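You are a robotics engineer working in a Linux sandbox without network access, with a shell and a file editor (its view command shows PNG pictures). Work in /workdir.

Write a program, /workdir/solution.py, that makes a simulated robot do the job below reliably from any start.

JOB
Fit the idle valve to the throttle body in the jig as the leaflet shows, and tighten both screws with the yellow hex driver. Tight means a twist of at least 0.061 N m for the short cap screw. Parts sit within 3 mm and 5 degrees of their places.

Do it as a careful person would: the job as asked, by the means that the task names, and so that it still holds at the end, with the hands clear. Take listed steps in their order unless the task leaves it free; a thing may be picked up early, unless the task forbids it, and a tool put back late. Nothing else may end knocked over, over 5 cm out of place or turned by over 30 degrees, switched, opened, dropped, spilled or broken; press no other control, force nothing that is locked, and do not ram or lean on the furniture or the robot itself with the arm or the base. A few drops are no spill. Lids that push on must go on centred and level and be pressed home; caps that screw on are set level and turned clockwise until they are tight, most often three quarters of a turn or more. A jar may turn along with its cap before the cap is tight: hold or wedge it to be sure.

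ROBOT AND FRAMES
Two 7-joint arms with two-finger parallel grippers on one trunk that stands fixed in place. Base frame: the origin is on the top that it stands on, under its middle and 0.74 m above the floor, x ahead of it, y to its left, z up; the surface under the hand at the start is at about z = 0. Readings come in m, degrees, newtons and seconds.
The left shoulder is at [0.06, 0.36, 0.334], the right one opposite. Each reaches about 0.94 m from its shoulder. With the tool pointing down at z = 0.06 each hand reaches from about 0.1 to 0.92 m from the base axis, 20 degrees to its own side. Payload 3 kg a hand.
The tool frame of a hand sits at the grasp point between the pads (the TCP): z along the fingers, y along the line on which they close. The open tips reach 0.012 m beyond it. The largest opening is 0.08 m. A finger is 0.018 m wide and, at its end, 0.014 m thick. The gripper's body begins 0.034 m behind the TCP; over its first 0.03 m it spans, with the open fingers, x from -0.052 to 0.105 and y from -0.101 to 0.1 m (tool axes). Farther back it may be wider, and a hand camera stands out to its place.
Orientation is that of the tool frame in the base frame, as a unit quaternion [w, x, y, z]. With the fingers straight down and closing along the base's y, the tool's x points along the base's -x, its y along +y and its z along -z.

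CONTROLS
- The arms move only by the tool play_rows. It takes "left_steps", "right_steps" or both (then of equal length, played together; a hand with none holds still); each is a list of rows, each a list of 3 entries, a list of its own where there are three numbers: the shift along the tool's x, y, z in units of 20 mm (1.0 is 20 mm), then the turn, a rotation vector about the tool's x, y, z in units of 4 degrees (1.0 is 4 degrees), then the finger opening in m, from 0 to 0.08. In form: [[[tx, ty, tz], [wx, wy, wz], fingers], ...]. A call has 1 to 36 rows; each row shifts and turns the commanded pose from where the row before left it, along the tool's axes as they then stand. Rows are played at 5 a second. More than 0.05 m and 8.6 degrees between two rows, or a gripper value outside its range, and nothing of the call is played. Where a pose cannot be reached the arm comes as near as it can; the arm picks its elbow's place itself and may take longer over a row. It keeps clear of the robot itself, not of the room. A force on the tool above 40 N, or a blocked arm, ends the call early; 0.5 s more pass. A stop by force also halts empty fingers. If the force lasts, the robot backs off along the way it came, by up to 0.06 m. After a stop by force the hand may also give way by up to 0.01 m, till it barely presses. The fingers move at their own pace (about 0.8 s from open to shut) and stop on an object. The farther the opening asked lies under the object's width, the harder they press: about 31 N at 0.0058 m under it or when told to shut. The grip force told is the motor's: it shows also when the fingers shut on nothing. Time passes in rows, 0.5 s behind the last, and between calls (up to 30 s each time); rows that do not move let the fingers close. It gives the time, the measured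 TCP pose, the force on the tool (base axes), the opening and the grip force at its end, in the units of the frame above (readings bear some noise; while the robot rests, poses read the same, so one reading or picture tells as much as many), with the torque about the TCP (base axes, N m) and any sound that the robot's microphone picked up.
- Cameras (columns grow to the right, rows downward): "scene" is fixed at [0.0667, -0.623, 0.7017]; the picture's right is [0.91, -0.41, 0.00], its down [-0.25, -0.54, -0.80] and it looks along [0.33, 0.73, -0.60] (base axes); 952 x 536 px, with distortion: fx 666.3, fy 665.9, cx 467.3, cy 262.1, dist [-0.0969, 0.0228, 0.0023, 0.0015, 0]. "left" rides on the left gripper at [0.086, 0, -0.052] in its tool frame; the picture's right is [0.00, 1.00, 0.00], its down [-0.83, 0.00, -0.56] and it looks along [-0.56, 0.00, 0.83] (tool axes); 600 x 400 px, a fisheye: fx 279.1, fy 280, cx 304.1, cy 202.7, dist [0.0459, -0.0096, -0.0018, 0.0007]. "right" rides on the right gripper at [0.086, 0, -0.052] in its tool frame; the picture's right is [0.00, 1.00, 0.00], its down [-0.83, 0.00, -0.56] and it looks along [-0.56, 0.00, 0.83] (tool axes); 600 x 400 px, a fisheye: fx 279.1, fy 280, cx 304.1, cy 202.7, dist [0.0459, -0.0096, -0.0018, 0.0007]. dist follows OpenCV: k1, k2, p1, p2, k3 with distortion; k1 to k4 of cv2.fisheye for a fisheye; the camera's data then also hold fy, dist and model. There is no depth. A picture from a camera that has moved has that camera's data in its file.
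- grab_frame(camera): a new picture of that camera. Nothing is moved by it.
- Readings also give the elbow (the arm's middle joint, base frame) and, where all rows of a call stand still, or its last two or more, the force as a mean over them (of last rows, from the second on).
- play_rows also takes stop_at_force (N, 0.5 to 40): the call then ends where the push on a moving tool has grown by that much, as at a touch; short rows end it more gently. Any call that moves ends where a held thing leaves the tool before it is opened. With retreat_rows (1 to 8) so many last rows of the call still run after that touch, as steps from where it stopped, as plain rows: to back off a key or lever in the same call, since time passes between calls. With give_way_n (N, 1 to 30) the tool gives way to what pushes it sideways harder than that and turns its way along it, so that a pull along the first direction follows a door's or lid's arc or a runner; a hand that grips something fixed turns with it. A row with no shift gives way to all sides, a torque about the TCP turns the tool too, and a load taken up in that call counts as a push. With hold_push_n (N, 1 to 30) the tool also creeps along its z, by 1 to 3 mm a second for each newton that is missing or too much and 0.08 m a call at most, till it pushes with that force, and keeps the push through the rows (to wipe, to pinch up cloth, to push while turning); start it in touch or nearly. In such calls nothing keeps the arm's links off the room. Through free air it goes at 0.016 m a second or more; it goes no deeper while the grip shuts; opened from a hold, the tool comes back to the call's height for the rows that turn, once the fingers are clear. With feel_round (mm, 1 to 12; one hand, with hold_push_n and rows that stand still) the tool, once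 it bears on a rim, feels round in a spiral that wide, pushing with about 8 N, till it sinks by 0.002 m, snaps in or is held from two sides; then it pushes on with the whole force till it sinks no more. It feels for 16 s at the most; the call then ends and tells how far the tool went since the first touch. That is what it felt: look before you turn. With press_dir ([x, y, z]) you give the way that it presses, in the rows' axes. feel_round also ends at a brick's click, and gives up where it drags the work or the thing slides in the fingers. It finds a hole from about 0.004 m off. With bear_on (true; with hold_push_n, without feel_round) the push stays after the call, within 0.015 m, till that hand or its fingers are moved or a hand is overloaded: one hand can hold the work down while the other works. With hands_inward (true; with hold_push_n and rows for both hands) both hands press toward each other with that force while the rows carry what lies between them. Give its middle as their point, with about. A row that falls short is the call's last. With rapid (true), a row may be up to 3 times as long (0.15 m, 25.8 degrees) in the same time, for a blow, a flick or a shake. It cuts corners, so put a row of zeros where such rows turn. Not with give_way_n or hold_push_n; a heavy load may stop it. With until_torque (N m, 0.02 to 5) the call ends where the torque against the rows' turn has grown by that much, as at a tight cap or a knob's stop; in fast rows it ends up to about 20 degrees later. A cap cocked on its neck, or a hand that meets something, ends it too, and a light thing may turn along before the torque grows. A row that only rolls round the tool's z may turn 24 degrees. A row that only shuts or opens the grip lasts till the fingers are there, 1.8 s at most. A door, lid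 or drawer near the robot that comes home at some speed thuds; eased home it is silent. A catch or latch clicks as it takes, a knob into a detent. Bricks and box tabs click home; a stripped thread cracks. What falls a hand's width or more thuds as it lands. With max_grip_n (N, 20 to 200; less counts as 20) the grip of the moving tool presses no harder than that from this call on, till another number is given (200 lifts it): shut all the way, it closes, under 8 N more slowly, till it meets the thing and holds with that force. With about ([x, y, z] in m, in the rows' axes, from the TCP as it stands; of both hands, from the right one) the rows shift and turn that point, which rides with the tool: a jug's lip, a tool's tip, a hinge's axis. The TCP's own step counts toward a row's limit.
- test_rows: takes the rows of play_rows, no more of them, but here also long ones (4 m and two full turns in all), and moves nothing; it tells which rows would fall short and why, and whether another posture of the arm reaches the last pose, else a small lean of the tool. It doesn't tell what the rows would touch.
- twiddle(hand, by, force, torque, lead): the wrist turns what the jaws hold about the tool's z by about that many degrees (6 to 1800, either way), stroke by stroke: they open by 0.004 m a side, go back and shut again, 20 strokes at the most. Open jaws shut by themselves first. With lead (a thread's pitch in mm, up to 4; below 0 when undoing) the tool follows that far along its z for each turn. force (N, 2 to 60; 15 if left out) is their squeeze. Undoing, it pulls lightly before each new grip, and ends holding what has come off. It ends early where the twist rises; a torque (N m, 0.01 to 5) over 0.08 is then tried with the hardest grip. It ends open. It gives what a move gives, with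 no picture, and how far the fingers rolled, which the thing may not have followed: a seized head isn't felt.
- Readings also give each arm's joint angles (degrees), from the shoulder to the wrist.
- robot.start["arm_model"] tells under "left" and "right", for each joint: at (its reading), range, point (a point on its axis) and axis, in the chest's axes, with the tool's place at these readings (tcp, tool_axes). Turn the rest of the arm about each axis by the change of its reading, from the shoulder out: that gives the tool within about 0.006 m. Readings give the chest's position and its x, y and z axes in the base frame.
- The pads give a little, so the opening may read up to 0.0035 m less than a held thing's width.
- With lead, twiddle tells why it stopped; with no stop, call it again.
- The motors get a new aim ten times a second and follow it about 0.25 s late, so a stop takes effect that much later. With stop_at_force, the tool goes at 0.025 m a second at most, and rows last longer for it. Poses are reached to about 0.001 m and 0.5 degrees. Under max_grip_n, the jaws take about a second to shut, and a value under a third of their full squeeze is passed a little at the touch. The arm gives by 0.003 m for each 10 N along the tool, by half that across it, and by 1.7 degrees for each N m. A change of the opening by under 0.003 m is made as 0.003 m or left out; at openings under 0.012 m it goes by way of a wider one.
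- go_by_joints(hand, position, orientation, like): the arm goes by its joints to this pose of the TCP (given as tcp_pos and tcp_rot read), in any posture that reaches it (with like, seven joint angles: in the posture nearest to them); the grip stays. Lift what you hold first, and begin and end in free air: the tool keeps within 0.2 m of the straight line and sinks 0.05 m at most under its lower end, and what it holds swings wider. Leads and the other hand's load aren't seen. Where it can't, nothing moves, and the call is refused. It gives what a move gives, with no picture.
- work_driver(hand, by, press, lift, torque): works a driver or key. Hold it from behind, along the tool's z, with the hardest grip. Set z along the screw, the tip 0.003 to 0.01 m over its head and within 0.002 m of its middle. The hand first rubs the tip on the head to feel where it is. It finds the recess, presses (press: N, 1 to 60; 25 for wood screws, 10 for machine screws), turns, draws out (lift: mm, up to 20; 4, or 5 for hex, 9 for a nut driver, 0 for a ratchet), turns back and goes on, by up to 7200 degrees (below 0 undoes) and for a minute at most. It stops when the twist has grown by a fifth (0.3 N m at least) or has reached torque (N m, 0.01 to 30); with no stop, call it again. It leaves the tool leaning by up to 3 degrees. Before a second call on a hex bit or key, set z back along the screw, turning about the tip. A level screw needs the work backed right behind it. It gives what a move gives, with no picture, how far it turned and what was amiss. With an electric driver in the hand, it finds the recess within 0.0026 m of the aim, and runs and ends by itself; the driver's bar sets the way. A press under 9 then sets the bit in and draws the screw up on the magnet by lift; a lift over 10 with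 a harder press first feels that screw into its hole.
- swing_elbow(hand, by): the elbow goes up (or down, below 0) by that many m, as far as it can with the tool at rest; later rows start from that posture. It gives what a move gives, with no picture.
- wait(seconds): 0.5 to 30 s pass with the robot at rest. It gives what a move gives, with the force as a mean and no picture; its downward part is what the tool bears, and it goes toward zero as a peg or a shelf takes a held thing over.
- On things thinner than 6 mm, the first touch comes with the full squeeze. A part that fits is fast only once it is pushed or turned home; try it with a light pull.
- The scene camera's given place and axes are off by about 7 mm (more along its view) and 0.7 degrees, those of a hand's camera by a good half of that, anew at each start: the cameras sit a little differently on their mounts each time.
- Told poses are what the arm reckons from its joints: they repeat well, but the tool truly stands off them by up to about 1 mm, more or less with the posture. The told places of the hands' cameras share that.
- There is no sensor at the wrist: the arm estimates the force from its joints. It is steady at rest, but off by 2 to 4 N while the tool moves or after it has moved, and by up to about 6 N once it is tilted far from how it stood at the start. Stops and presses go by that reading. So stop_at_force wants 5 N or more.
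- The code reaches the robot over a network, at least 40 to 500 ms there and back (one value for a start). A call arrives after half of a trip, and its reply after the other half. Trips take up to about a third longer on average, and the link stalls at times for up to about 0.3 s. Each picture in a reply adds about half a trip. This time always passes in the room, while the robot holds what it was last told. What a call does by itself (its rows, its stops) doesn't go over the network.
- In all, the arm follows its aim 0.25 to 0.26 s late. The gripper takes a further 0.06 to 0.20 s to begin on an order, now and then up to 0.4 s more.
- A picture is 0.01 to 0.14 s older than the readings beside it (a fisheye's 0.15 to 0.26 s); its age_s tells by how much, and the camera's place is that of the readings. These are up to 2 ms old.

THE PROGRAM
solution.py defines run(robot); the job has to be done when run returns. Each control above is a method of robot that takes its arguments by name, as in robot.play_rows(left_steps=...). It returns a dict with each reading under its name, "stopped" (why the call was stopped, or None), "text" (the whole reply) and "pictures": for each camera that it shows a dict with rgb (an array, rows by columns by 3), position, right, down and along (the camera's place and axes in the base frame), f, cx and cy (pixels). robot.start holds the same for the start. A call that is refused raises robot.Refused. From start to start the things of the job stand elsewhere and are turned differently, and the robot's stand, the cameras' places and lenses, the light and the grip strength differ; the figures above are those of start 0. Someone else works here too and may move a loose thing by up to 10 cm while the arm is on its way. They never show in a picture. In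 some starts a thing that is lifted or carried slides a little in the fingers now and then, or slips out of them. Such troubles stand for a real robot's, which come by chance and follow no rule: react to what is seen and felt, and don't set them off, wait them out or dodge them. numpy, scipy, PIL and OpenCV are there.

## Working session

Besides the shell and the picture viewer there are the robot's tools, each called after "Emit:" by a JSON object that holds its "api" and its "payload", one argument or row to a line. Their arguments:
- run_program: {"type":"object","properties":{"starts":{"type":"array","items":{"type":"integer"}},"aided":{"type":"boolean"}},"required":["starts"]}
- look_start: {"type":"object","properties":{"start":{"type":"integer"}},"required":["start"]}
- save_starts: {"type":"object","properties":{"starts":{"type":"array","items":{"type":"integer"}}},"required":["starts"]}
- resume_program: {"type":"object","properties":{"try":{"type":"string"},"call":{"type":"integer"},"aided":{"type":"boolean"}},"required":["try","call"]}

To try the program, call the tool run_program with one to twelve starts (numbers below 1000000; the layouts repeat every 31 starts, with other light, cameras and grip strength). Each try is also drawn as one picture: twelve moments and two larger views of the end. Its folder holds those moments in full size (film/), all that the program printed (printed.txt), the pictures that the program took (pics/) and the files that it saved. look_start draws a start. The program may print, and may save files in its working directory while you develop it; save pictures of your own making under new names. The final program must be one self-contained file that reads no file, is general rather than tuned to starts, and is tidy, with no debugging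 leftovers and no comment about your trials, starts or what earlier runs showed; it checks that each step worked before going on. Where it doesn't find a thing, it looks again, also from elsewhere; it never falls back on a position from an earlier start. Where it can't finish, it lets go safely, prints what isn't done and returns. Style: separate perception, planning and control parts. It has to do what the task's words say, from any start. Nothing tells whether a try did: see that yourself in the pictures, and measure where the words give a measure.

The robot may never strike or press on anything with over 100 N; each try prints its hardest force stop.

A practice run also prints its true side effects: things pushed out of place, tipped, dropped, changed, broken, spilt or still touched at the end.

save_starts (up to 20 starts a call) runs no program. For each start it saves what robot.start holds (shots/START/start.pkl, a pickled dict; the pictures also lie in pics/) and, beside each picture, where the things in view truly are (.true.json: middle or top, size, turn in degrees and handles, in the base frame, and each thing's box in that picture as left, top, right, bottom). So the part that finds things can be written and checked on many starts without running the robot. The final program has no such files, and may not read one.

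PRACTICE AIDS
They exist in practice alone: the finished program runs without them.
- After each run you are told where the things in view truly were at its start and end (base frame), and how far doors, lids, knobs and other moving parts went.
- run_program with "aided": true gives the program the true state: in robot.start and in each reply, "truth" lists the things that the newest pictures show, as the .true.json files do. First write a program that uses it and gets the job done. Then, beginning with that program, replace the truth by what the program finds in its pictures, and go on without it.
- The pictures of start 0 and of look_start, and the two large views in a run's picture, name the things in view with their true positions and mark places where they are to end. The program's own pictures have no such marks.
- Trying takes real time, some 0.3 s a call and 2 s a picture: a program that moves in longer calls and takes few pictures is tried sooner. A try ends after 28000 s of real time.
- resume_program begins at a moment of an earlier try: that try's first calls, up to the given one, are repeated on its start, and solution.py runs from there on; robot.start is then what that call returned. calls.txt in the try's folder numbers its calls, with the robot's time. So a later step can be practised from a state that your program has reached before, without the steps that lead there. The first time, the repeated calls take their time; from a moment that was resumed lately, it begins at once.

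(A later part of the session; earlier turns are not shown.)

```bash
    return point + np.array([0 * X, X, -X, Y, -Y]) * radius


def bearing(point, toward):
    return np.degrees(np.arctan2(*(toward - point)[1::-1]))


class Scout:
    """Takes the hands' cameras to where they see things, and enters in the scene what they show."""

    COUNTS = ((PLATE, 1), (MOTOR, 1), (SLIDE, 1), (SCREW, 2))
    CONVINCING = {"slide": 0.33, "motor": 0.25, "plate": 0.3, "screw": 0.15, "driver": 0.25}

    def __init__(self, crew):
        self.crew, self.scene, self.planner = crew, crew.scene, crew.planner
        self.mounts = {side: np.eye(4) for side in SIDES}
        self.surveys = 0

    def snap(self, arm):
        screens = [fingers(round(arm.gap, 3)).at(arm.pose), *self.crew.trunk,
                   *self.planner.bulk(replace(self.crew.other(arm.side).hand, load=None))]
        return View(self.crew.link.picture(arm.side), arm.side, self.mounts[arm.side], screens)

    def look(self, points, distance, slant, bearings=(), arms=None):
        """A list with one view of the points, or with none if no arm gets a sight of them."""
        target = points.mean(0)
        screens = [thing for thing in self.scene.solid if thing.name == "jig" or thing.distance(points, 1).min() > MM]
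        for arm in arms or self.crew.nearest(target):
            choice = self.planner.viewpoint(arm.hand, points, *eyes_round(target, distance, slant, bearings),
                                            self.crew.obstacles(arm.side, alone=True), screens + self.crew.trunk)
            if choice:
                self.crew.go_alone(choice)
                return [self.snap(arm)]
        return []

    def look_twice(self, points, distance=0.14, slant=35):
        views = self.look(points, distance, slant)
        if not views:
            raise Setback("no camera gets a sight of it")
        first = bearing(points.mean(0), views[0].eye)
        return views + self.look(points, distance, slant, (first - 95, first + 95))

    def _overview(self):
        """Views of the whole table from above, each time from other places."""
        views, stray = [], 0.04 * min(self.surveys, 1) * heading(130 * self.surveys)
        self.surveys += 1
        for arm, ys in zip(self.crew.arms.values(), ((0.25, 0.12, 0.0), (-0.42, -0.3, -0.18))):
            for y, rolls in zip(ys, ((0, 180), (90, -90), (0, 180))):
                eye = np.array([0.27, y, 0.41]) + stray
                poses = np.array([looking(eye, eye * [1, 1, 0] + 0.03 * X, roll) for roll in rolls])
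                things = self.crew.obstacles(arm.side, alone=True)
                costs = np.where(self.planner.hand_room(poses, arm.gap, things, fine=False) > 5 * MM, 0, np.inf)
                choice = self.planner.choose(arm.hand, poses[:, None], costs, things)
                if choice:
                    self.crew.go_alone(choice)
                    views.append(self.snap(arm))
        return views

    def _round_the_jig(self):
        top = around(apply(self.scene.bench, 0.107 * Z), 0.022)
        return [view for arm, way in zip(self.crew.arms.values(), (1, -1))
                for distance, slant, toward in ((0.14, 25, 180), (0.14, 40, 90), (0.22, 45, -120), (0.14, 30, 0))
                for view in self.look(top, distance, slant, [toward * way], [arm])]

    def _low_sweep(self):
        """Closer views of the jig's base and, if that was tried before, of the whole table."""
        spots = [(apply(self.scene.bench, 0.075 * heading(way) + 0.02 * Z), [way]) for way in range(0, 360, 90)]
        if self.surveys > 2:
            spots += [(spot, []) for spot in grid((0.17, 0.42), np.arange(-0.55, 0.45, 0.19), [0.005])
                      if min(thing.distance(spot[None], 1)[0] for thing in self.scene.solid) > 0]
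        return [view for spot, ways in spots for view in self.look(around(spot, 0.01), 0.2, 20, ways)]

    def _calibrate(self, views, spans):
        for side, change in calibrate(views, self.scene.fixtures, self.scene.others, spans).items():
            self.mounts[side] = self.mounts[side] @ change

    def find_fixtures(self):
        """Find the jig, the holders and the leaflet, and learn how the cameras sit on their mounts."""
        scene = self.scene
        scene.fixtures, scene.others, scene.unknown = [], [], [LOW_AIR]
        self.mounts = {side: np.eye(4) for side in SIDES}
        views = self._overview()
        (score, bench), (other_score, leaflet) = (match_footprint(views, [JIG, HOLDERS], [0]),
                                                  match_footprint(views, [LEAFLET], range(-44, 45, 2)))
        if score < 0.5 or other_score < 0.3:
            raise Setback("the jig or the leaflet was not seen")
        leaflet = LEAFLET.at(leaflet)
        scene.fixtures, scene.others = [JIG.at(bench), HOLDERS.at(bench)], [leaflet]
        self._calibrate(views, (10, 8, 6, 4, 3))
        scene.others.append(DRIVER.at(scene.bench @ STAND))
        scene.unknown = [Thing("low air", [box((100, 1000), (-900, 900), (0, 75))])]
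        views += self._round_the_jig()
        self._calibrate(views, (16, 14, 12, 10, 8, 6, 5, 4, 3))
        for side in SIDES:
            if agreement([view for view in views if view.side == side], scene.fixtures[0], scene.others) < 0.4:
                raise Setback(f"the {side} camera's pictures do not fit the jig")
        adjust(views, [leaflet], scene.fixtures, [Slack([leaflet], (20, 20, 0), (0, 0, 4))], (8, 5, 3, 2))
        scene.others = [leaflet, DRIVER.at(scene.bench @ STAND)]
        self._take_stock(views)
        scene.unknown = []

    def _take_stock(self, views):
        """Enter as loose what looks most like the parts that are not yet in their seats."""
        scene = self.scene
        scene.loose = []
        for view in views:
            view.discount(scene.fixtures + scene.others)
        for model, count in ((DRIVER, 1), *self.COUNTS):
            count -= sum(thing.name == model.name for thing in scene.others + scene.fitted)
            if count > 0:
                spots = suspects(model, views, scene.fixtures, scene.solid, (0.35, -0.1), (0.33, 0.6))[0]
                found = [examine(model, spot, views, scene.fixtures, scene.solid) for spot in spots[:4 * count + 2]]
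                for score, part in sorted(found, key=lambda entry: -entry[0])[:count + 2 * (model is SCREW)]:
                    fresh = all(np.linalg.norm(part.middle - thing.middle) > 8 * MM for thing in scene.loose)
                    if fresh and score > 0.4 * self.CONVINCING[model.name]:
                        scene.loose.append(part)

    def find(self, model):
        """A part of this kind that lies about, as seen from close by."""
        for search in range(4):
            if search:
                print(f"Looking for the {model.name} again.")
                self._take_stock(self._overview() + self._low_sweep())
            for guess in [thing for thing in self.scene.loose if thing.name == model.name]:
                part = self._inspect(model, guess)
                if part:
                    return part
        raise Setback(f"the {model.name} was not found")

    def _inspect(self, model, guess):
        scene = self.scene
        try:
            views = self.look_twice(around(guess.middle, 4 * MM), 0.2 if model is DRIVER else 0.14)
        finally:
            scene.forget(guess)
        screens = [thing for thing in scene.solid if thing.name != model.name or thing in scene.fitted]
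        for view in views:
            view.discount(scene.fixtures)
        spots = suspects(model, views, scene.fixtures, screens, guess.middle[:2], (0.03, 0.03))[0][:3]
        spots = [*spots, np.r_[guess.middle[:2], floor_under(guess.middle[None], scene.fixtures)]]
        score, part = max((examine(model, spot, views, scene.fixtures, screens) for spot in spots), key=lambda entry: entry[0])
        if score < self.CONVINCING[model.name]:
            return None
        scene.forget(part)
        scene.loose.insert(0, part)
        if model is SLIDE:
            part.pose = self._hole_up(part, views, screens)
        return part

    def _hole_up(self, slide, views, screens):
        """The slide's pose with its z toward the end that has the hole."""
        toward = bearing(0 * Z, slide.pose[:3, 2])
        for way in (toward, toward + 180, toward + 90):
            if abs(hole_seen(slide, views, screens)) < 0.12:
                slant = 60 if abs(slide.pose[2, 2]) < 0.5 else 15
                views = views + self.look(around(slide.middle, 4 * MM), 0.14, slant, [way])
        vote = hole_seen(slide, views, screens)
        if not vote:
            raise Setback("neither end of the slide was seen")
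        return slide.pose if vote > 0 else slide.pose @ shift(SLIDE.bounds[1][2] * Z) @ turn(X, 180)

    def last_look(self, arm, part):
        """How far a part lies from where it was thought to be, seen by the hand that is about to take it."""
        views, screens = [self.snap(arm)], [thing for thing in self.scene.solid if thing is not part]
        if views[0].sees(part.shell(3 * MM), screens).mean() < 0.5:
            return 0 * Z
        steps = np.arange(-3, 3.1, 0.5) * MM
        seen = best_match([part], views, screens, grid(steps, steps, [0]))[0]
        adjust(views, [seen], screens, [Slack([seen], 1.5, 1)], (3, 2))
        if likeness(seen, views, screens)[0] < 0.6 * self.CONVINCING[part.name]:
            self.scene.forget(part)
            raise Setback(f"the {part.name} is no longer there")
        return (seen.middle - part.middle) * [1, 1, 0]

    def at_seat(self, model, seat):
        """The part as it is in its seat or stuck just over it, or None."""
        scene, part = self.scene, model.at(seat.pose)
        if model is SLIDE:
            views = self.look_twice(around(seat.axis(seat.mouth + MM), 4 * MM), slant=15)
            register(views, scene.fixtures, scene.fitted, scene.others)
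            return part if slide_in_bore(part, views) else None
        scene.forget(part)
        target = seat.axis(seat.mouth + 8 * MM)
        scene.loose.append(part)
        try:
            views = self.look_twice(around(target, 2 * MM), 0.2 if model is DRIVER else 0.14, 45)
        finally:
            scene.loose.remove(part)
        part, score = find_seated(part, seat.mouth - seat.pose[2, 3], views, scene.fixtures, scene.fitted, scene.others)
        return part if score > 0.8 * self.CONVINCING[model.name] else None

    def post_watcher(self, arm, target, poses):
        """Bring the other camera to where it sees the target across the line of sight of the arm's own."""
        watcher, own = self.crew.other(arm.side), bearing(target, apply(arm.pose, CAMERA[:3, 3]))
        screens = self.scene.solid + self.planner.sweep(arm.hand, [arm.holding(shift(target) @ frame(arm.held.pose[:3, :3]))])
        choice = self.planner.viewpoint(watcher.hand, around(target, 5 * MM), *eyes_round(target, 0.14, 62, (own - 90, own + 90)),
                                        self.crew.obstacles(watcher.side) + self.planner.sweep(arm.hand, poses), screens)
        if choice:
            with contextlib.suppress(Setback):
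                self.crew.travel(choice)

    def gauge(self, arm):
        """Measure the held part against the fixtures, and enter how it sits in the hand."""
        scene = self.scene
        views = [self.snap(each) for each in self.crew.arms.values() if not self.crew.parked(each.side)]
        held, score = find_held(arm.held, arm.pose, views, scene.fixtures, scene.fitted, scene.others)
        if score < 0.5 * self.CONVINCING[held.name]:
            raise Setback(f"the {held.name} was not seen in the hand")
        arm.load = held.at(inverse(arm.pose) @ held.pose)


# ======================================================================================
# The job: fitting the parts
# ======================================================================================

ATTEMPTS = 10
NUDGES = [0 * X] + [far * MM * heading(way + 30 * far) for far in (0.6, 1.2) for way in (0, 180, 120, 300, 60, 240)]


class Fitter:
    """Takes parts from where they lie to their seats."""

    def __init__(self, crew, scout):
        self.crew, self.scout, self.scene, self.planner = crew, scout, crew.scene, crew.planner
        self.way_back = []      # seats in which the held part can be put down again

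    def install(self, model, seats, tried=None):
        """Get a part of this kind into one of the seats. It may already be in the one that was tried."""
        for _ in range(ATTEMPTS):
            try:
                part = tried and self.scout.at_seat(model, tried)
                if part and tried.holds(part):
                    return part
                if part:
                    print(f"The {model.name} is not home in its seat.")
                    self.scene.loose.insert(0, part)
                tried, part = None, part or self.scout.find(model)
                plan = self.plan(part, NECKS[model.name], seats) or self._plan_to_free(part)
                arm = self.pick(part, plan)
                seat, way = self.choose_seat(arm, plan.seats)
                tried = seat if seat.guided else None
                self.place(arm, seat, way)
            except Setback as setback:
                print(f"Setback with the {model.name}: {setback}")
                self.recover()
        raise Setback(f"the {model.name} could not be put in its seat")

    def _obstacles(self, arm, part):
        return [thing for thing in self.crew.obstacles(arm.side, alone=True) if thing is not part]

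    def plan(self, part, necks, seats):
        line = apply(part.pose, np.outer(np.linspace(0, part.bounds[1][2], 5), Z))
        floors = set(floor_under(line, self.scene.fixtures))
        plans = [self.planner.transfer(arm.hand, part, necks, floors, seats, self._obstacles(arm, part))
                 for arm in self.crew.arms.values()]
        return min(filter(None, plans), key=lambda plan: plan.cost, default=None)

    def _plan_to_free(self, part):
        """A plan that lays a part on the open table, because it cannot be fitted from the way it lies."""
        arms = self.crew.nearest(part.middle)
        things = self._obstacles(arms[0], part)
        if part.pose[2, 2] < -0.9:
            plan = self.plan(part, NECKS[part.name], spare_seats(part.at(part.pose @ turn(Y, 90)), things, range(0, 360, 180)))
        else:
            picks = self.planner.rough_picks(part, floor_under(part.middle[None], self.scene.fixtures)[0], things)
            plans = [self.planner.rescue(arm.hand, part, picks, self._obstacles(arm, part)) for arm in arms]
            plan = min(filter(None, plans), key=lambda plan: plan.cost, default=None)
        if not plan:
            self.scene.forget(part)
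            raise Setback("no hand gets at it")
        print(f"Moving the {part.name} to the open table first.")
        return plan

    def pick(self, part, plan):
        arm, (above, end) = self.crew.arms[plan.pick.side], plan.pick.poses
        arm.grip(plan.opening)
        self.crew.go_alone(plan.pick)
        try:
            arm.feel(raised(end, 0.035), force=10, pace=5 * MM)
            end = shift(0.7 * self.scout.last_look(arm, part)) @ end
            arm.move(raised(end, 0.03))
            arm.feel(raised(end, 0.012), force=8, pace=4 * MM)
            if arm.feel(end, force=8, pace=2 * MM) > 1.8 * MM:
                raise Setback("the fingers met something on their way down")
            arm.grip(0)
            if not plan.widths[0] < arm.gap < plan.widths[1]:
                gap = arm.gap
                arm.grip(plan.opening)
                raise Setback(f"the fingers closed to {gap / MM:.1f} mm")
            self.way_back = spare_seats(part.at(end @ plan.grip), self._obstacles(arm, part))
            arm.load = part.at(plan.grip)
            self.scene.forget(part)
            arm.move(raised(end, 0.02), pace=5 * MM)
        finally:
            arm.rise_to(above[2, 3])
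        if arm.gap < plan.widths[0] - MM:
            raise Setback("it has shifted in the fingers")
        return arm

    def choose_seat(self, arm, seats):
        placing = self.planner.placing(arm.hand, arm.load.pose, arm.gap + MM, seats, self._obstacles(arm, None))
        if not placing:
            raise Setback("the hand does not get to the seat")
        return placing

    def place(self, arm, seat, way):
        self.crew.go_alone(way)
        try:
            if seat.guided:
                self.scout.post_watcher(arm, seat.axis(seat.mouth + 4 * MM), way.poses)
                self._insert(arm, seat)
            else:
                arm.feel(raised(way.poses[1], 0.015), pace=5 * MM)
                arm.feel(way.poses[1])
                self.scene.loose.insert(0, arm.held)
            arm.load = None
            arm.grip(min(max(arm.gap + MM + RELEASE, 0.014), WIDE_OPEN))
            arm.move(raised(arm.aim, 0.015), pace=4 * MM)
        finally:
            arm.rise_to(way.poses[0][2, 3])

    def _insert(self, arm, seat):
        """Line the held part up by sight and lower it by touch; where it catches, lift it and try just beside."""
        def holding_at(height, nudge=0 * X):
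            return arm.holding(frame(seat.pose[:3, :3], seat.axis(height) + nudge))

        arm.feel(holding_at(seat.mouth + 0.012), pace=4 * MM)
        self.scout.gauge(arm)
        arm.move(holding_at(arm.held.pose[2, 3]), pace=2 * MM)
        arm.feel(holding_at(seat.mouth + 2.5 * MM), pace=2 * MM)
        for nudge in NUDGES:
            self.scout.gauge(arm)
            height, release = arm.held.pose[2, 3], seat.release(arm.load.pose)[2, 3]
            if self.planner.hand_room([holding_at(release + MM)], arm.gap, self.scene.solid)[0] < 0:
                raise Setback("it has shifted too far in the fingers")
            arm.move(holding_at(height, nudge), pace=2 * MM)
            pressing = 2 * MM if release < seat.pose[2, 3] + 0.1 * MM else 0
            arm.feel(raised(arm.aim, release - pressing - height))
            if arm.held.pose[2, 3] < release + 1.2 * MM:
                return
            arm.move(raised(arm.aim, 2 * MM))
        raise Setback("it did not go in")

    def recover(self):
        """Put down what is held, and take both hands out of the way."""
        for arm in self.crew.arms.values():
            if arm.load:
                with contextlib.suppress(Setback):
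                    self.crew.park(self.crew.other(arm.side).side)
                    self.place(arm, *self.choose_seat(arm, self.way_back))
        self.crew.park_both()


# ======================================================================================
# The job: tightening the screws
# ======================================================================================

class Tightener:
    """Turns a screw with the held driver, stroke by stroke, until it is tight."""

    STROKE = 240            # degrees: four flats of the hexagon, so that the key fits again after it
    PLAY = 4                # degrees between the key and the recess
    RECESS = 3 * MM
    STOP_TORQUE, PROOF_TORQUE = 0.25, 0.16

    def __init__(self, fitter, arm, screw):
        self.fitter, self.scout, self.arm, self.screw = fitter, fitter.scout, arm, screw
        self.bias = 0 * X       # by how much the arm's reckoning is off at this place
        self.nudge, self.yaw, self.first = 0 * X, 0, None

    @staticmethod
    def seat_on(screw):
        top = apply(screw.pose, SCREW.bounds[1][2] * Z)
        return Seat(shift(top), top[2])

    @property
    def top(self):
        return self.seat_on(self.screw).mouth

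    @top.setter
    def top(self, height):
        self.screw.pose = raised(self.screw.pose, height - self.top)

    @property
    def depth(self):
        """How far the key's tip is below the top of the head."""
        return self.top - self.arm.held.pose[2, 3]

    def _over_head(self, height, nudge, yaw):
        place = self.seat_on(self.screw).axis(self.top + height) - self.bias + nudge
        return self.arm.holding(frame(self.first, place) @ turn(Z, -yaw))

    def _gauge(self):
        self.scout.gauge(self.arm)
        self.arm.load.pose = inverse(self.arm.pose) @ shift(-self.bias) @ self.arm.held.pose

    def _line_up(self):
        """Wind the wrist back for a stroke, and measure the tip from two opposite turns of the hand."""
        arm, chain = self.arm, self.fitter.planner.chains[self.arm.side]
        clockwise = np.sign(chain.axes[6] @ chain.tool[:3, 2])
        wound = np.degrees(chain.low[6] if clockwise > 0 else chain.high[6]) + 4 * clockwise
        arm.roll(clockwise * (wound - np.degrees(arm.hand.posture[6])) + 180)
        self.first = aligned(Z, 0 * Z, arm.held.pose[:3, 0])[:3, :3] @ turn(Z, 180)[:3, :3]
        turns = [self._over_head(height, 0 * X, yaw) for height in (0.045, -0.01) for yaw in range(0, 360, 45)]
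        self.scout.post_watcher(arm, self.seat_on(self.screw).axis(self.top + 5 * MM), turns)
        arm.feel(self._over_head(0.012, 0 * X, 180), pace=4 * MM)
        self._gauge()
        arm.move(self._over_head(0.01, 0 * X, 180), pace=2 * MM)
        tip = arm.load.pose[:3, 3]
        arm.roll(-180)
        self.scout.gauge(arm)
        self.bias = arm.pose[:3, :3] @ (arm.load.pose[:3, 3] - tip) / 2 * [1, 1, 0]
        arm.load.pose = inverse(arm.pose) @ shift(-self.bias) @ arm.held.pose

    def _enter(self):
        """Dab the key on the head, a little turned or shifted each time, until it sinks into the recess."""
        arm, ring = self.arm, [0.8 * MM * heading(way) for way in (0, 180, 60, 240, 120, 300)]
        tries = [(self.nudge, self.yaw)] * 2
        for nudge in [0 * X, 0 * X] + ring + [0 * X] + [2 * nudge for nudge in ring]:
            tries += [(nudge, self.yaw + turned) for turned in (0, 10, -10, 20, -20, 30)]
            self.yaw += 5 if len(tries) % 12 == 8 else -5
        for count, (nudge, yaw) in enumerate(tries):
            yaw %= 60
            above = self._over_head(3 * MM, nudge, yaw)
            if count % 12 == 2:
                arm.move(raised(arm.aim, max(0, above[2, 3] - arm.aim[2, 3])), pace=3 * MM)
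                self._gauge()
                above = self._over_head(3 * MM, nudge, yaw)
            arm.move(raised(arm.aim, max(0, above[2, 3] - arm.aim[2, 3])), above, raised(above, -5.3 * MM), pace=2 * MM)
            if self.depth > 1.2 * MM:
                self.nudge, self.yaw = 0.7 * nudge, yaw
                return
        raise Setback("the key found no recess")

    def _proves_tight(self, idle):
        """Turn on by a few degrees, and tell whether the screw stands the torque."""
        turned = 0
        while turned < 18 and self.arm.twisting - idle < self.PROOF_TORQUE:
            self.arm.roll(3)
            turned += 3
        tight = self.arm.twisting - idle >= self.PROOF_TORQUE
        self.arm.roll(-5)
        return tight

    def _stroke(self):
        """Turn the screw by one stroke, and wind back. Tells whether it has come tight instead."""
        arm = self.arm
        idle = arm.twisting
        stopped = arm.roll(self.STROKE + self.PLAY, hold_push_n=5, until_torque=self.STOP_TORQUE)
        if self.depth > self.RECESS + 2.5 * MM:
            raise Setback("the key went down beside the head")
        engaged = self.depth > 0.6 * self.RECESS
        self.top = self.top - self.depth + engaged * self.RECESS
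        if stopped and self._proves_tight(idle):
            return True
        arm.move(arm.holding(raised(arm.aim @ arm.load.pose, self.depth + 4.5 * MM) @ turn(Z, 3)), pace=3 * MM)
        spin = (arm.aim @ arm.load.pose)[:3, 0] @ self.first
        arm.roll(self.yaw - (-np.degrees(np.arctan2(spin[1], spin[0])) + 20) % 360 + 20)
        return False

    def tighten(self):
        _, way = self.fitter.choose_seat(self.arm, [self.seat_on(self.screw)])
        self.fitter.crew.go_alone(way)
        try:
            self._line_up()
            for _ in range(24):
                self._enter()
                if self._stroke():
                    break
            else:
                raise Setback("the screw turns without coming tight")
            if self.top > PLATE_TOP + 7 * MM:
                raise Setback("the screw has stuck with its head above the plate")
        finally:
            self.arm.rise_to(way.poses[0][2, 3])


# ======================================================================================
# The job: its steps
# ======================================================================================

class Job:
    STEPS = ["finding the jig", "fitting the slide", "fitting the motor", "fitting the plate", "putting in the screws",
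             "tightening the screws", "putting the driver back"]

    def __init__(self, robot):
        self.scene = Scene()
        self.crew = Crew(Link(robot), self.scene)
        self.scout = Scout(self.crew)
        self.fitter = Fitter(self.crew, self.scout)
        self.stand = None

    def _seat(self, height, mouth, **more):
        return Seat(raised(self.scene.bench, height * MM), mouth * MM, **more)

    def find_jig(self):
        for _ in range(4):
            try:
                self.crew.park_both()
                self.scout.find_fixtures()
                self.stand = Seat(self.scene.bench @ STAND, STAND_TOP, spins=range(0, 360, 60))
                return
            except Setback as setback:
                print(f"Setback with the jig: {setback}")
        raise Setback("the jig was not found")

    def fit_slide(self):
        slide = self.fitter.install(SLIDE, [self._seat(70, BOSS_TOP, brim=BOSS_TOP * MM)])
        self.scene.fitted.append(slide)

    def fit_motor(self):
        self.scene.fitted.append(self.fitter.install(MOTOR, [self._seat(BOSS_TOP - 14.4, BOSS_TOP)]))

    def fit_plate(self):
        seat = self._seat(POST_TOP, BOSS_TOP + 45.6, spins=range(90, 360, 180))
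        self.scene.fitted.append(self.fitter.install(PLATE, [seat]))

    def put_in_screws(self):
        seats = [Seat(self.scene.bench @ shift(np.array([0, y, 97.5]) * MM), PLATE_TOP, PLATE_TOP, entry=self.scene.fitted[-1])
                 for y in (-POST_Y, POST_Y)]
        while seats:
            screw = self.fitter.install(SCREW, seats)
            self.scene.fitted.append(screw)
            seats = [seat for seat in seats if not seat.holds(screw)]

    def _take_driver(self, screw):
        driver = self.fitter.install(DRIVER, [self.stand], tried=self.stand)
        self.scene.others.append(driver)
        plan = self.fitter.plan(driver, [WORKING_GRIP], [Tightener.seat_on(screw)])
        if not plan:
            raise Setback("no hand gets at the driver")
        arm = self.fitter.pick(driver, plan)
        taken = aligned(Z, self.stand.pose[:3, 3], (plan.pick.poses[1] @ plan.grip)[:3, 0])
        self.fitter.way_back = [Seat(taken, STAND_TOP, spins=range(1))]
        return arm

    def tighten_screws(self):
        screws = [part for part in self.scene.fitted if part.name == "screw"]
        for _ in range(ATTEMPTS):
            try:
                arm = next((arm for arm in self.crew.arms.values() if arm.load), None) or self._take_driver(screws[0])
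                while screws:
                    Tightener(self.fitter, arm, screws[0]).tighten()
                    screws.pop(0)
                return
            except Setback as setback:
                print(f"Setback with the driver: {setback}")
                self.fitter.recover()
        raise Setback("a screw could not be tightened")

    def put_driver_back(self):
        self.fitter.recover()
        self.scene.others.append(self.fitter.install(DRIVER, [self.stand], tried=self.stand))

    def run(self):
        actions = [self.find_jig, self.fit_slide, self.fit_motor, self.fit_plate, self.put_in_screws,
                   self.tighten_screws, self.put_driver_back]
        for count, action in enumerate(actions):
            try:
                action()
            except Setback as setback:
                print(f"Giving up: {setback}. Not done: {', '.join(self.STEPS[count:])}.")
                break
            print(f"Done: {self.STEPS[count]}.")
        self.fitter.recover()


def run(robot):
    Job(robot).run()
EOF
python3 - <<'EOF'
p='/workdir/src/b_models.py'; s=open(p).read()
s=s.replace('''BOSS_TOP, POST_TOP, POST_Y = 101.5, 105.4, 24.1
''','''BOSS_TOP, POST_TOP, POST_Y = 101.5, 105.4, 24.1     # mm
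PLATE_TOP, STAND_TOP = (POST_TOP + 4) * MM, 50 * MM
STAND = shift(np.array([40, -260, 4]) * MM) @ turn(Z, 90)   # the driver's pose in its stand
''')
open(p,'w').write(s)
EOF
cat > w/devtail.py <<'EOF'


# ---- development logging (not part of the final program) ----
import time as _time, pickle as _pickle, builtins as _b, traceback as _tb
_LOG=open('log.txt','w'); _S=dict(n=0,pic=0,link=None,job=None,views=[])
def L(*a):
    t=_S['link'].readings['t'] if _S['link'] else 0
    _LOG.write('[c%d t%.0f r%.0f] '%(_S['n'],t,_time.time()-_T0)+' '.join(str(x) for x in a)+'\n'); _LOG.flush()
_T0=_time.time()
def print(*a): _b.print(*[str(x)[:160] for x in a]); L('PRINT',*a)
np.set_printoptions(precision=2,suppress=True,linewidth=220)
def _p6(T): return np.r_[T[:3,3]*1000,np.degrees(Rotation.from_matrix(T[:3,:3]).as_rotvec())].round(2)
def _rel(T):
    f=_S['job'].scene.fixtures; T=inverse(f[0].pose)@T if f else T
    return '%s ax%s x%.0f'%((T[:3,3]*1000).round(2),np.degrees(T[:3,2]).round(1),np.degrees(np.arctan2(T[1,0],T[0,0])))
def _wrap(owner,name,after):
    old=owner[name] if isinstance(owner,dict) else getattr(owner,name)
    def new(*a,**k):
        t0=_time.time(); r=old(*a,**k)
        try: after(r,_time.time()-t0,*a,**k)
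        except Exception: L('LOGERR',_tb.format_exc()[-400:])
        return r
    if isinstance(owner,dict): owner[name]=new
    else: setattr(owner,name,new)
def _call(r,dt,self,control,**k):
    _S['n']+=1; _S['link']=self
    if r and 'asked' not in r: L('STOP',control,r[:300])
_wrap(Link,'call',_call)
def _pic(r,dt,self,camera): _S['n']+=1; _S['pic']+=1; _S['last']=r
_wrap(Link,'picture',_pic)
def _snap(v,dt,self,arm):
    v.n=_S['n']; p=dict(_S['last']); p.pop('rgb')
    _S['views'].append(dict(p,n=v.n,side=arm.side,tool=arm.pose,gap=arm.gap,mount=self.mounts[arm.side],other=self.crew.other(arm.side).hand.posture,ogap=self.crew.other(arm.side).gap))
_wrap(Scout,'snap',_snap)
def _tile(v,things,ctr,rad,size=300):
    u=v.project(ctr); r=rad/np.linalg.norm(v.eye-ctr)*279; k=size/2/r
    im=cv2.warpAffine(v.image,np.array([[-1/k,0,u[0]+r],[0,-1/k,u[1]+r]]),(size,size),flags=cv2.INTER_CUBIC|cv2.WARP_INVERSE_MAP)
    im=np.ascontiguousarray(np.clip(255*(im.clip(0)/215.)**.75,0,255).astype(np.uint8))
    for j,t in enumerate(things):
        for q in (u+r-v.outline(t,[o for o in things if o is not t])[1])*k:
            if np.abs(q).max()<5000: cv2.circle(im,(int(round(q[0])),int(round(q[1]))),1,(255,0,0) if j==0 else (0,255,0),-1)
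    cv2.putText(im,'%d%s'%(getattr(v,'n',0),v.side[0]),(3,14),0,.5,(255,255,0)); return im
def _save(tag,views,things,ctr,rad):
    cv2.imwrite('d%04d_%s.jpg'%(_S['n'],tag),np.hstack([_tile(v,things,ctr,rad) for v in views[:3]])[:,:,::-1],[1,88])
def _dump(tag,**k):
    def enc(x):
        if isinstance(x,View): return ('view',x.n,x.pose)
        if isinstance(x,Thing): return ('thing',x.name,x.pose)
        if isinstance(x,(list,tuple)): return [enc(y) for y in x]
        return x
    _S.setdefault('dumps',[]).append(dict({a:enc(b) for a,b in k.items()},tag=tag,n=_S['n']))
def _held(r,dt,held,tool,views,fixtures,fitted,screens):
    L('held',held.name,'like %.2f'%r[1],'views',len(views),'at',_rel(r[0].pose),'change',_p6(inverse(held.pose)@r[0].pose),'%.1fs'%dt)
    _save('held_'+held.name,views,[r[0]]+fixtures+fitted,apply(r[0].pose,.006*Z),.04 if held.name!='screw' else .025); _dump('held',held=held,found=r[0],tool=tool,views=views,things=fixtures+fitted+screens)
_wrap(globals(),'find_held',_held)
def _seated(r,dt,part,rise,views,fixtures,fitted,screens):
    L('seated',part.name,'like %.2f'%r[1],'at',_rel(r[0].pose),'%.1fs'%dt)
    _save('seat_'+part.name,views,[r[0]]+fixtures+fitted,r[0].middle,.04 if part.name!='driver' else .09); _dump('seated',part=part,found=r[0],views=views,things=fixtures+fitted+screens)
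_wrap(globals(),'find_seated',_seated)
def _bore(r,dt,slide,views):
    ring=apply(slide.pose,np.column_stack([circle(5.8,corners=24),np.full(24,.0238)]))
    L('in bore',r,[round(float(sample(v.tones['brass'],v.project(ring)).mean()),2) for v in views],'hole %.2f'%hole_seen(slide,views,[])); _save('bore',views,[slide],slide.middle+.012*Z,.03)
_wrap(globals(),'slide_in_bore',_bore)
def _exam(r,dt,model,spot,views,fixtures,screens):
    L('   examine',model.name,'%.2f'%r[0],((r[1].middle-fixtures[0].pose[:3,3])*1000).round(),'tilt %.0f'%angle(r[1].pose[:3,2],Z),len(views)); _S['ev']=views; _S['es']=screens
_wrap(globals(),'examine',_exam)
def _insp(r,dt,self,model,guess):
    L('inspect',model.name,r and _rel(r.pose),'%.0fs'%dt); _save('insp_'+model.name,_S['ev'],[r or guess],(r or guess).middle,.025+.5*model.bounds[1][2]*(model is not SCREW)); _dump('inspect',guess=guess,found=r,views=_S['ev'],things=_S['es'])
_wrap(Scout,'_inspect',_insp)
_wrap(Scout,'last_look',lambda r,dt,self,arm,part:L('last look',r*1000,'like %.2f'%_S.get('like',0)))
_wrap(globals(),'likeness',lambda r,dt,*a,**k:_S.update(like=float(np.max(r))))
_wrap(globals(),'agreement',lambda r,dt,*a:L('agreement %.2f'%r))
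_wrap(globals(),'match_footprint',lambda r,dt,*a:L('footprint %.2f'%r[0],_p6(r[1])))
_wrap(globals(),'hole_seen',lambda r,dt,*a:L('   hole %.2f'%r))
_wrap(Scout,'find_fixtures',lambda r,dt,self:L('bench',_p6(self.scene.bench),'mounts',[_p6(m) for m in self.mounts.values()],'leaflet',_p6(self.scene.others[0].pose),'%.0fs'%dt))
_wrap(Scout,'_take_stock',lambda r,dt,self,views:(L('stock',[(t.name,(t.middle*1000).round().tolist()) for t in self.scene.loose],'%.0fs'%dt),_dump('stock',views=views,things=self.scene.solid)))
def _plan(r,dt,self,part,*a):
    L('plan',part.name,r and (r.pick.side,'cost %.1f'%r.cost,'open %.0f'%(r.opening*1000),'grip',_p6(r.grip)[:3],'lean %.0f'%np.degrees(np.arctan2(-r.grip[0,2],-r.grip[2,2])),'tilt %.0f'%angle(r.pick.poses[1][:3,2],-Z),'pickcost %.1f'%r.pick.cost),'%.0fs'%dt)
_wrap(Fitter,'plan',_plan); _wrap(Fitter,'_plan_to_free',_plan)
_wrap(Fitter,'choose_seat',lambda r,dt,*a:L('seat',_rel(r[0].pose),'cost %.1f'%r[1].cost,'%.0fs'%dt))
_wrap(Crew,'travel',lambda r,dt,self,c:L('   travel',c.side,(c.poses[0][:3,3]*1000).round(),'cost %.1f'%c.cost,np.degrees(self.arms[c.side].hand.posture).round(),'off %.0f'%np.abs(np.degrees(self.arms[c.side].hand.posture-c.posture)).max(),'%.1fs'%dt))
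def _where(a): return ('held '+_rel(a.held.pose) if a.load else 'tcp '+_rel(a.pose))+' err'+str((a.pose[:3,3]-a.aim[:3,3])*1000)+' F'+str(a._reading('contact_force'))+' gap %.1f'%(a.gap*1000)
_wrap(Arm,'feel',lambda r,dt,self,*a,**k:L('  feel left %.1f'%(r*1000),'STOPPED' if self.link.readings['stopped'] else '',_where(self)))
_wrap(Arm,'grip',lambda r,dt,self,o:L('  grip %.1f -> %.1f'%(o*1000,self.gap*1000),self._reading('grip_force')))
_wrap(Arm,'roll',lambda r,dt,self,d,**k:L('  roll %.0f'%d,r,_where(self),'tw %.2f'%self.twisting,'J7 %.0f'%self._reading('joint angles')[6]))
_wrap(Arm,'move',lambda r,dt,self,*p,**k:L('  move',_where(self)) if self.load else None)
_wrap(Tightener,'_enter',lambda r,dt,self:L('entered yaw',self.yaw,'nudge',self.nudge*1000,'top %.1f'%(self.top*1000),'depth %.1f'%(self.depth*1000)))
_wrap(Tightener,'_line_up',lambda r,dt,self:L('lined up bias',self.bias*1000,'load',_p6(self.arm.load.pose)[:3],'screw',_rel(self.screw.pose)))
def run(robot):
    job=_S['job']=Job(robot)
    try: job.run()
    finally:
        L('END',_tb.format_exc()[-1500:]); _b.print('calls',_S['n'],'pics',_S['pic'],'t %.0f real %.0f'%(job.crew.link.readings['t'],_time.time()-_T0))
        _pickle.dump(dict(views=_S['views'],dumps=_S.get('dumps',[]),start={k:v for k,v in robot.start.items() if k!='pictures'}),open('dev.pkl','wb'))
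EOF
cat > build.sh <<'EOF'
#!/bin/bash
# usage: build.sh [dev]
cd /workdir
python3 - "$@" <<'PY'
import sys
parts=[open(f'src/{n}.py').read().strip('\n') for n in ('a_geometry','b_models','c_perception','d_planning','e_control','f_job')]
s='\n\n\n'.join(parts)+'\n'
for extra in sys.argv[1:]: s+=open(f'w/{extra}tail.py').read()
open('solution.py','w').write(s); compile(s,'solution.py','exec'); print(len(s.splitlines()),'lines')
PY
EOF
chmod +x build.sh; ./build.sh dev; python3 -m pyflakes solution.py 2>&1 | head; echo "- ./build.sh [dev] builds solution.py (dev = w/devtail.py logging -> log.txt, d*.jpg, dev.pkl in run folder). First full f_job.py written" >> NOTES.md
```

```text
2116 lines
python3.13: No module named pyflakes
```

Emit:
{"api": "run_program", "payload": {
  "starts": [47]
}}

```text
start 47: the program ran to its end; ended at 3890 s after 1971 calls; force stops 0; side effects: idle plate is still touched; picture: runs/026_start47/film.png
truly, at the start (base frame, m): valve slide middle [0.249, 0.115, 0.012], turned -99.0 degrees; stepper motor middle [0.383, 0.178, 0.03], turned 66.0 degrees; retaining plate middle [0.29, 0.025, 0.016], turned -90.0 degrees; short cap screw middle [0.229, -0.067, 0.003], turned 61.0 degrees; short cap screw middle [0.397, -0.302, 0.003], turned 69.0 degrees; small hex driver middle [0.4, -0.435, 0.08], turned -90.0 degrees; idle valve leaflet middle [0.608, -0.119, 0.133], turned -88.0 degrees
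truly, at the end (base frame, m): stepper motor middle [0.36, -0.175, 0.117], turned -8.0 degrees; retaining plate middle [0.3, 0.52, 0.379], turned -4.0 degrees; short cap screw middle [0.229, -0.067, 0.003], turned 61.0 degrees; short cap screw middle [0.397, -0.302, 0.003], turned 69.0 degrees; small hex driver middle [0.4, -0.435, 0.08], turned -90.0 degrees
Done: finding the jig.
Done: fitting the slide.
Done: fitting the motor.
Setback with the plate: it has shifted too far in the fingers
Looking for the plate again.
Looking for the plate again.
Looking for the plate again.
Setback with the plate: the plate was not found
Looking for the plate again.
Looking for the plate again.
Looking for the plate again.
Setback with the plate: the plate was not found
Looking for the plate again.
Looking for the plate again.
Looking for the plate again.
Setback with the plate: the plate was not found
Looking for the plate again.
Looking for the plate again.
Looking for the plate again.
Setback with the plate: the plate was not found
Looking for the plate again.
Looking for the plate again.
Looking for the plate again.
Setback with the plate: the plate was not found
Looking for the plate again.
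Looking for the plate again.
Looking for the plate again.
Setback with the plate: the plate was not found
Looking for the plate again.
Looking for the plate again.
Looking for the plate again.
Setback with the plate: the plate was not found
Looking for the plate again.
Looking for the plate again.
Looking for the plate again.
Setback with the plate: the plate was not found
Looking for the plate again.
Looking for the plate again.
Looking for the plate again.
Setback with the plate: the plate was not found
Giving up: the plate could not be put in its seat. Not done: fitting the plate, putting in the screws, tightening the screws, putting the driver back.
calls 1971 pics 621 t 3890 real 5386
```

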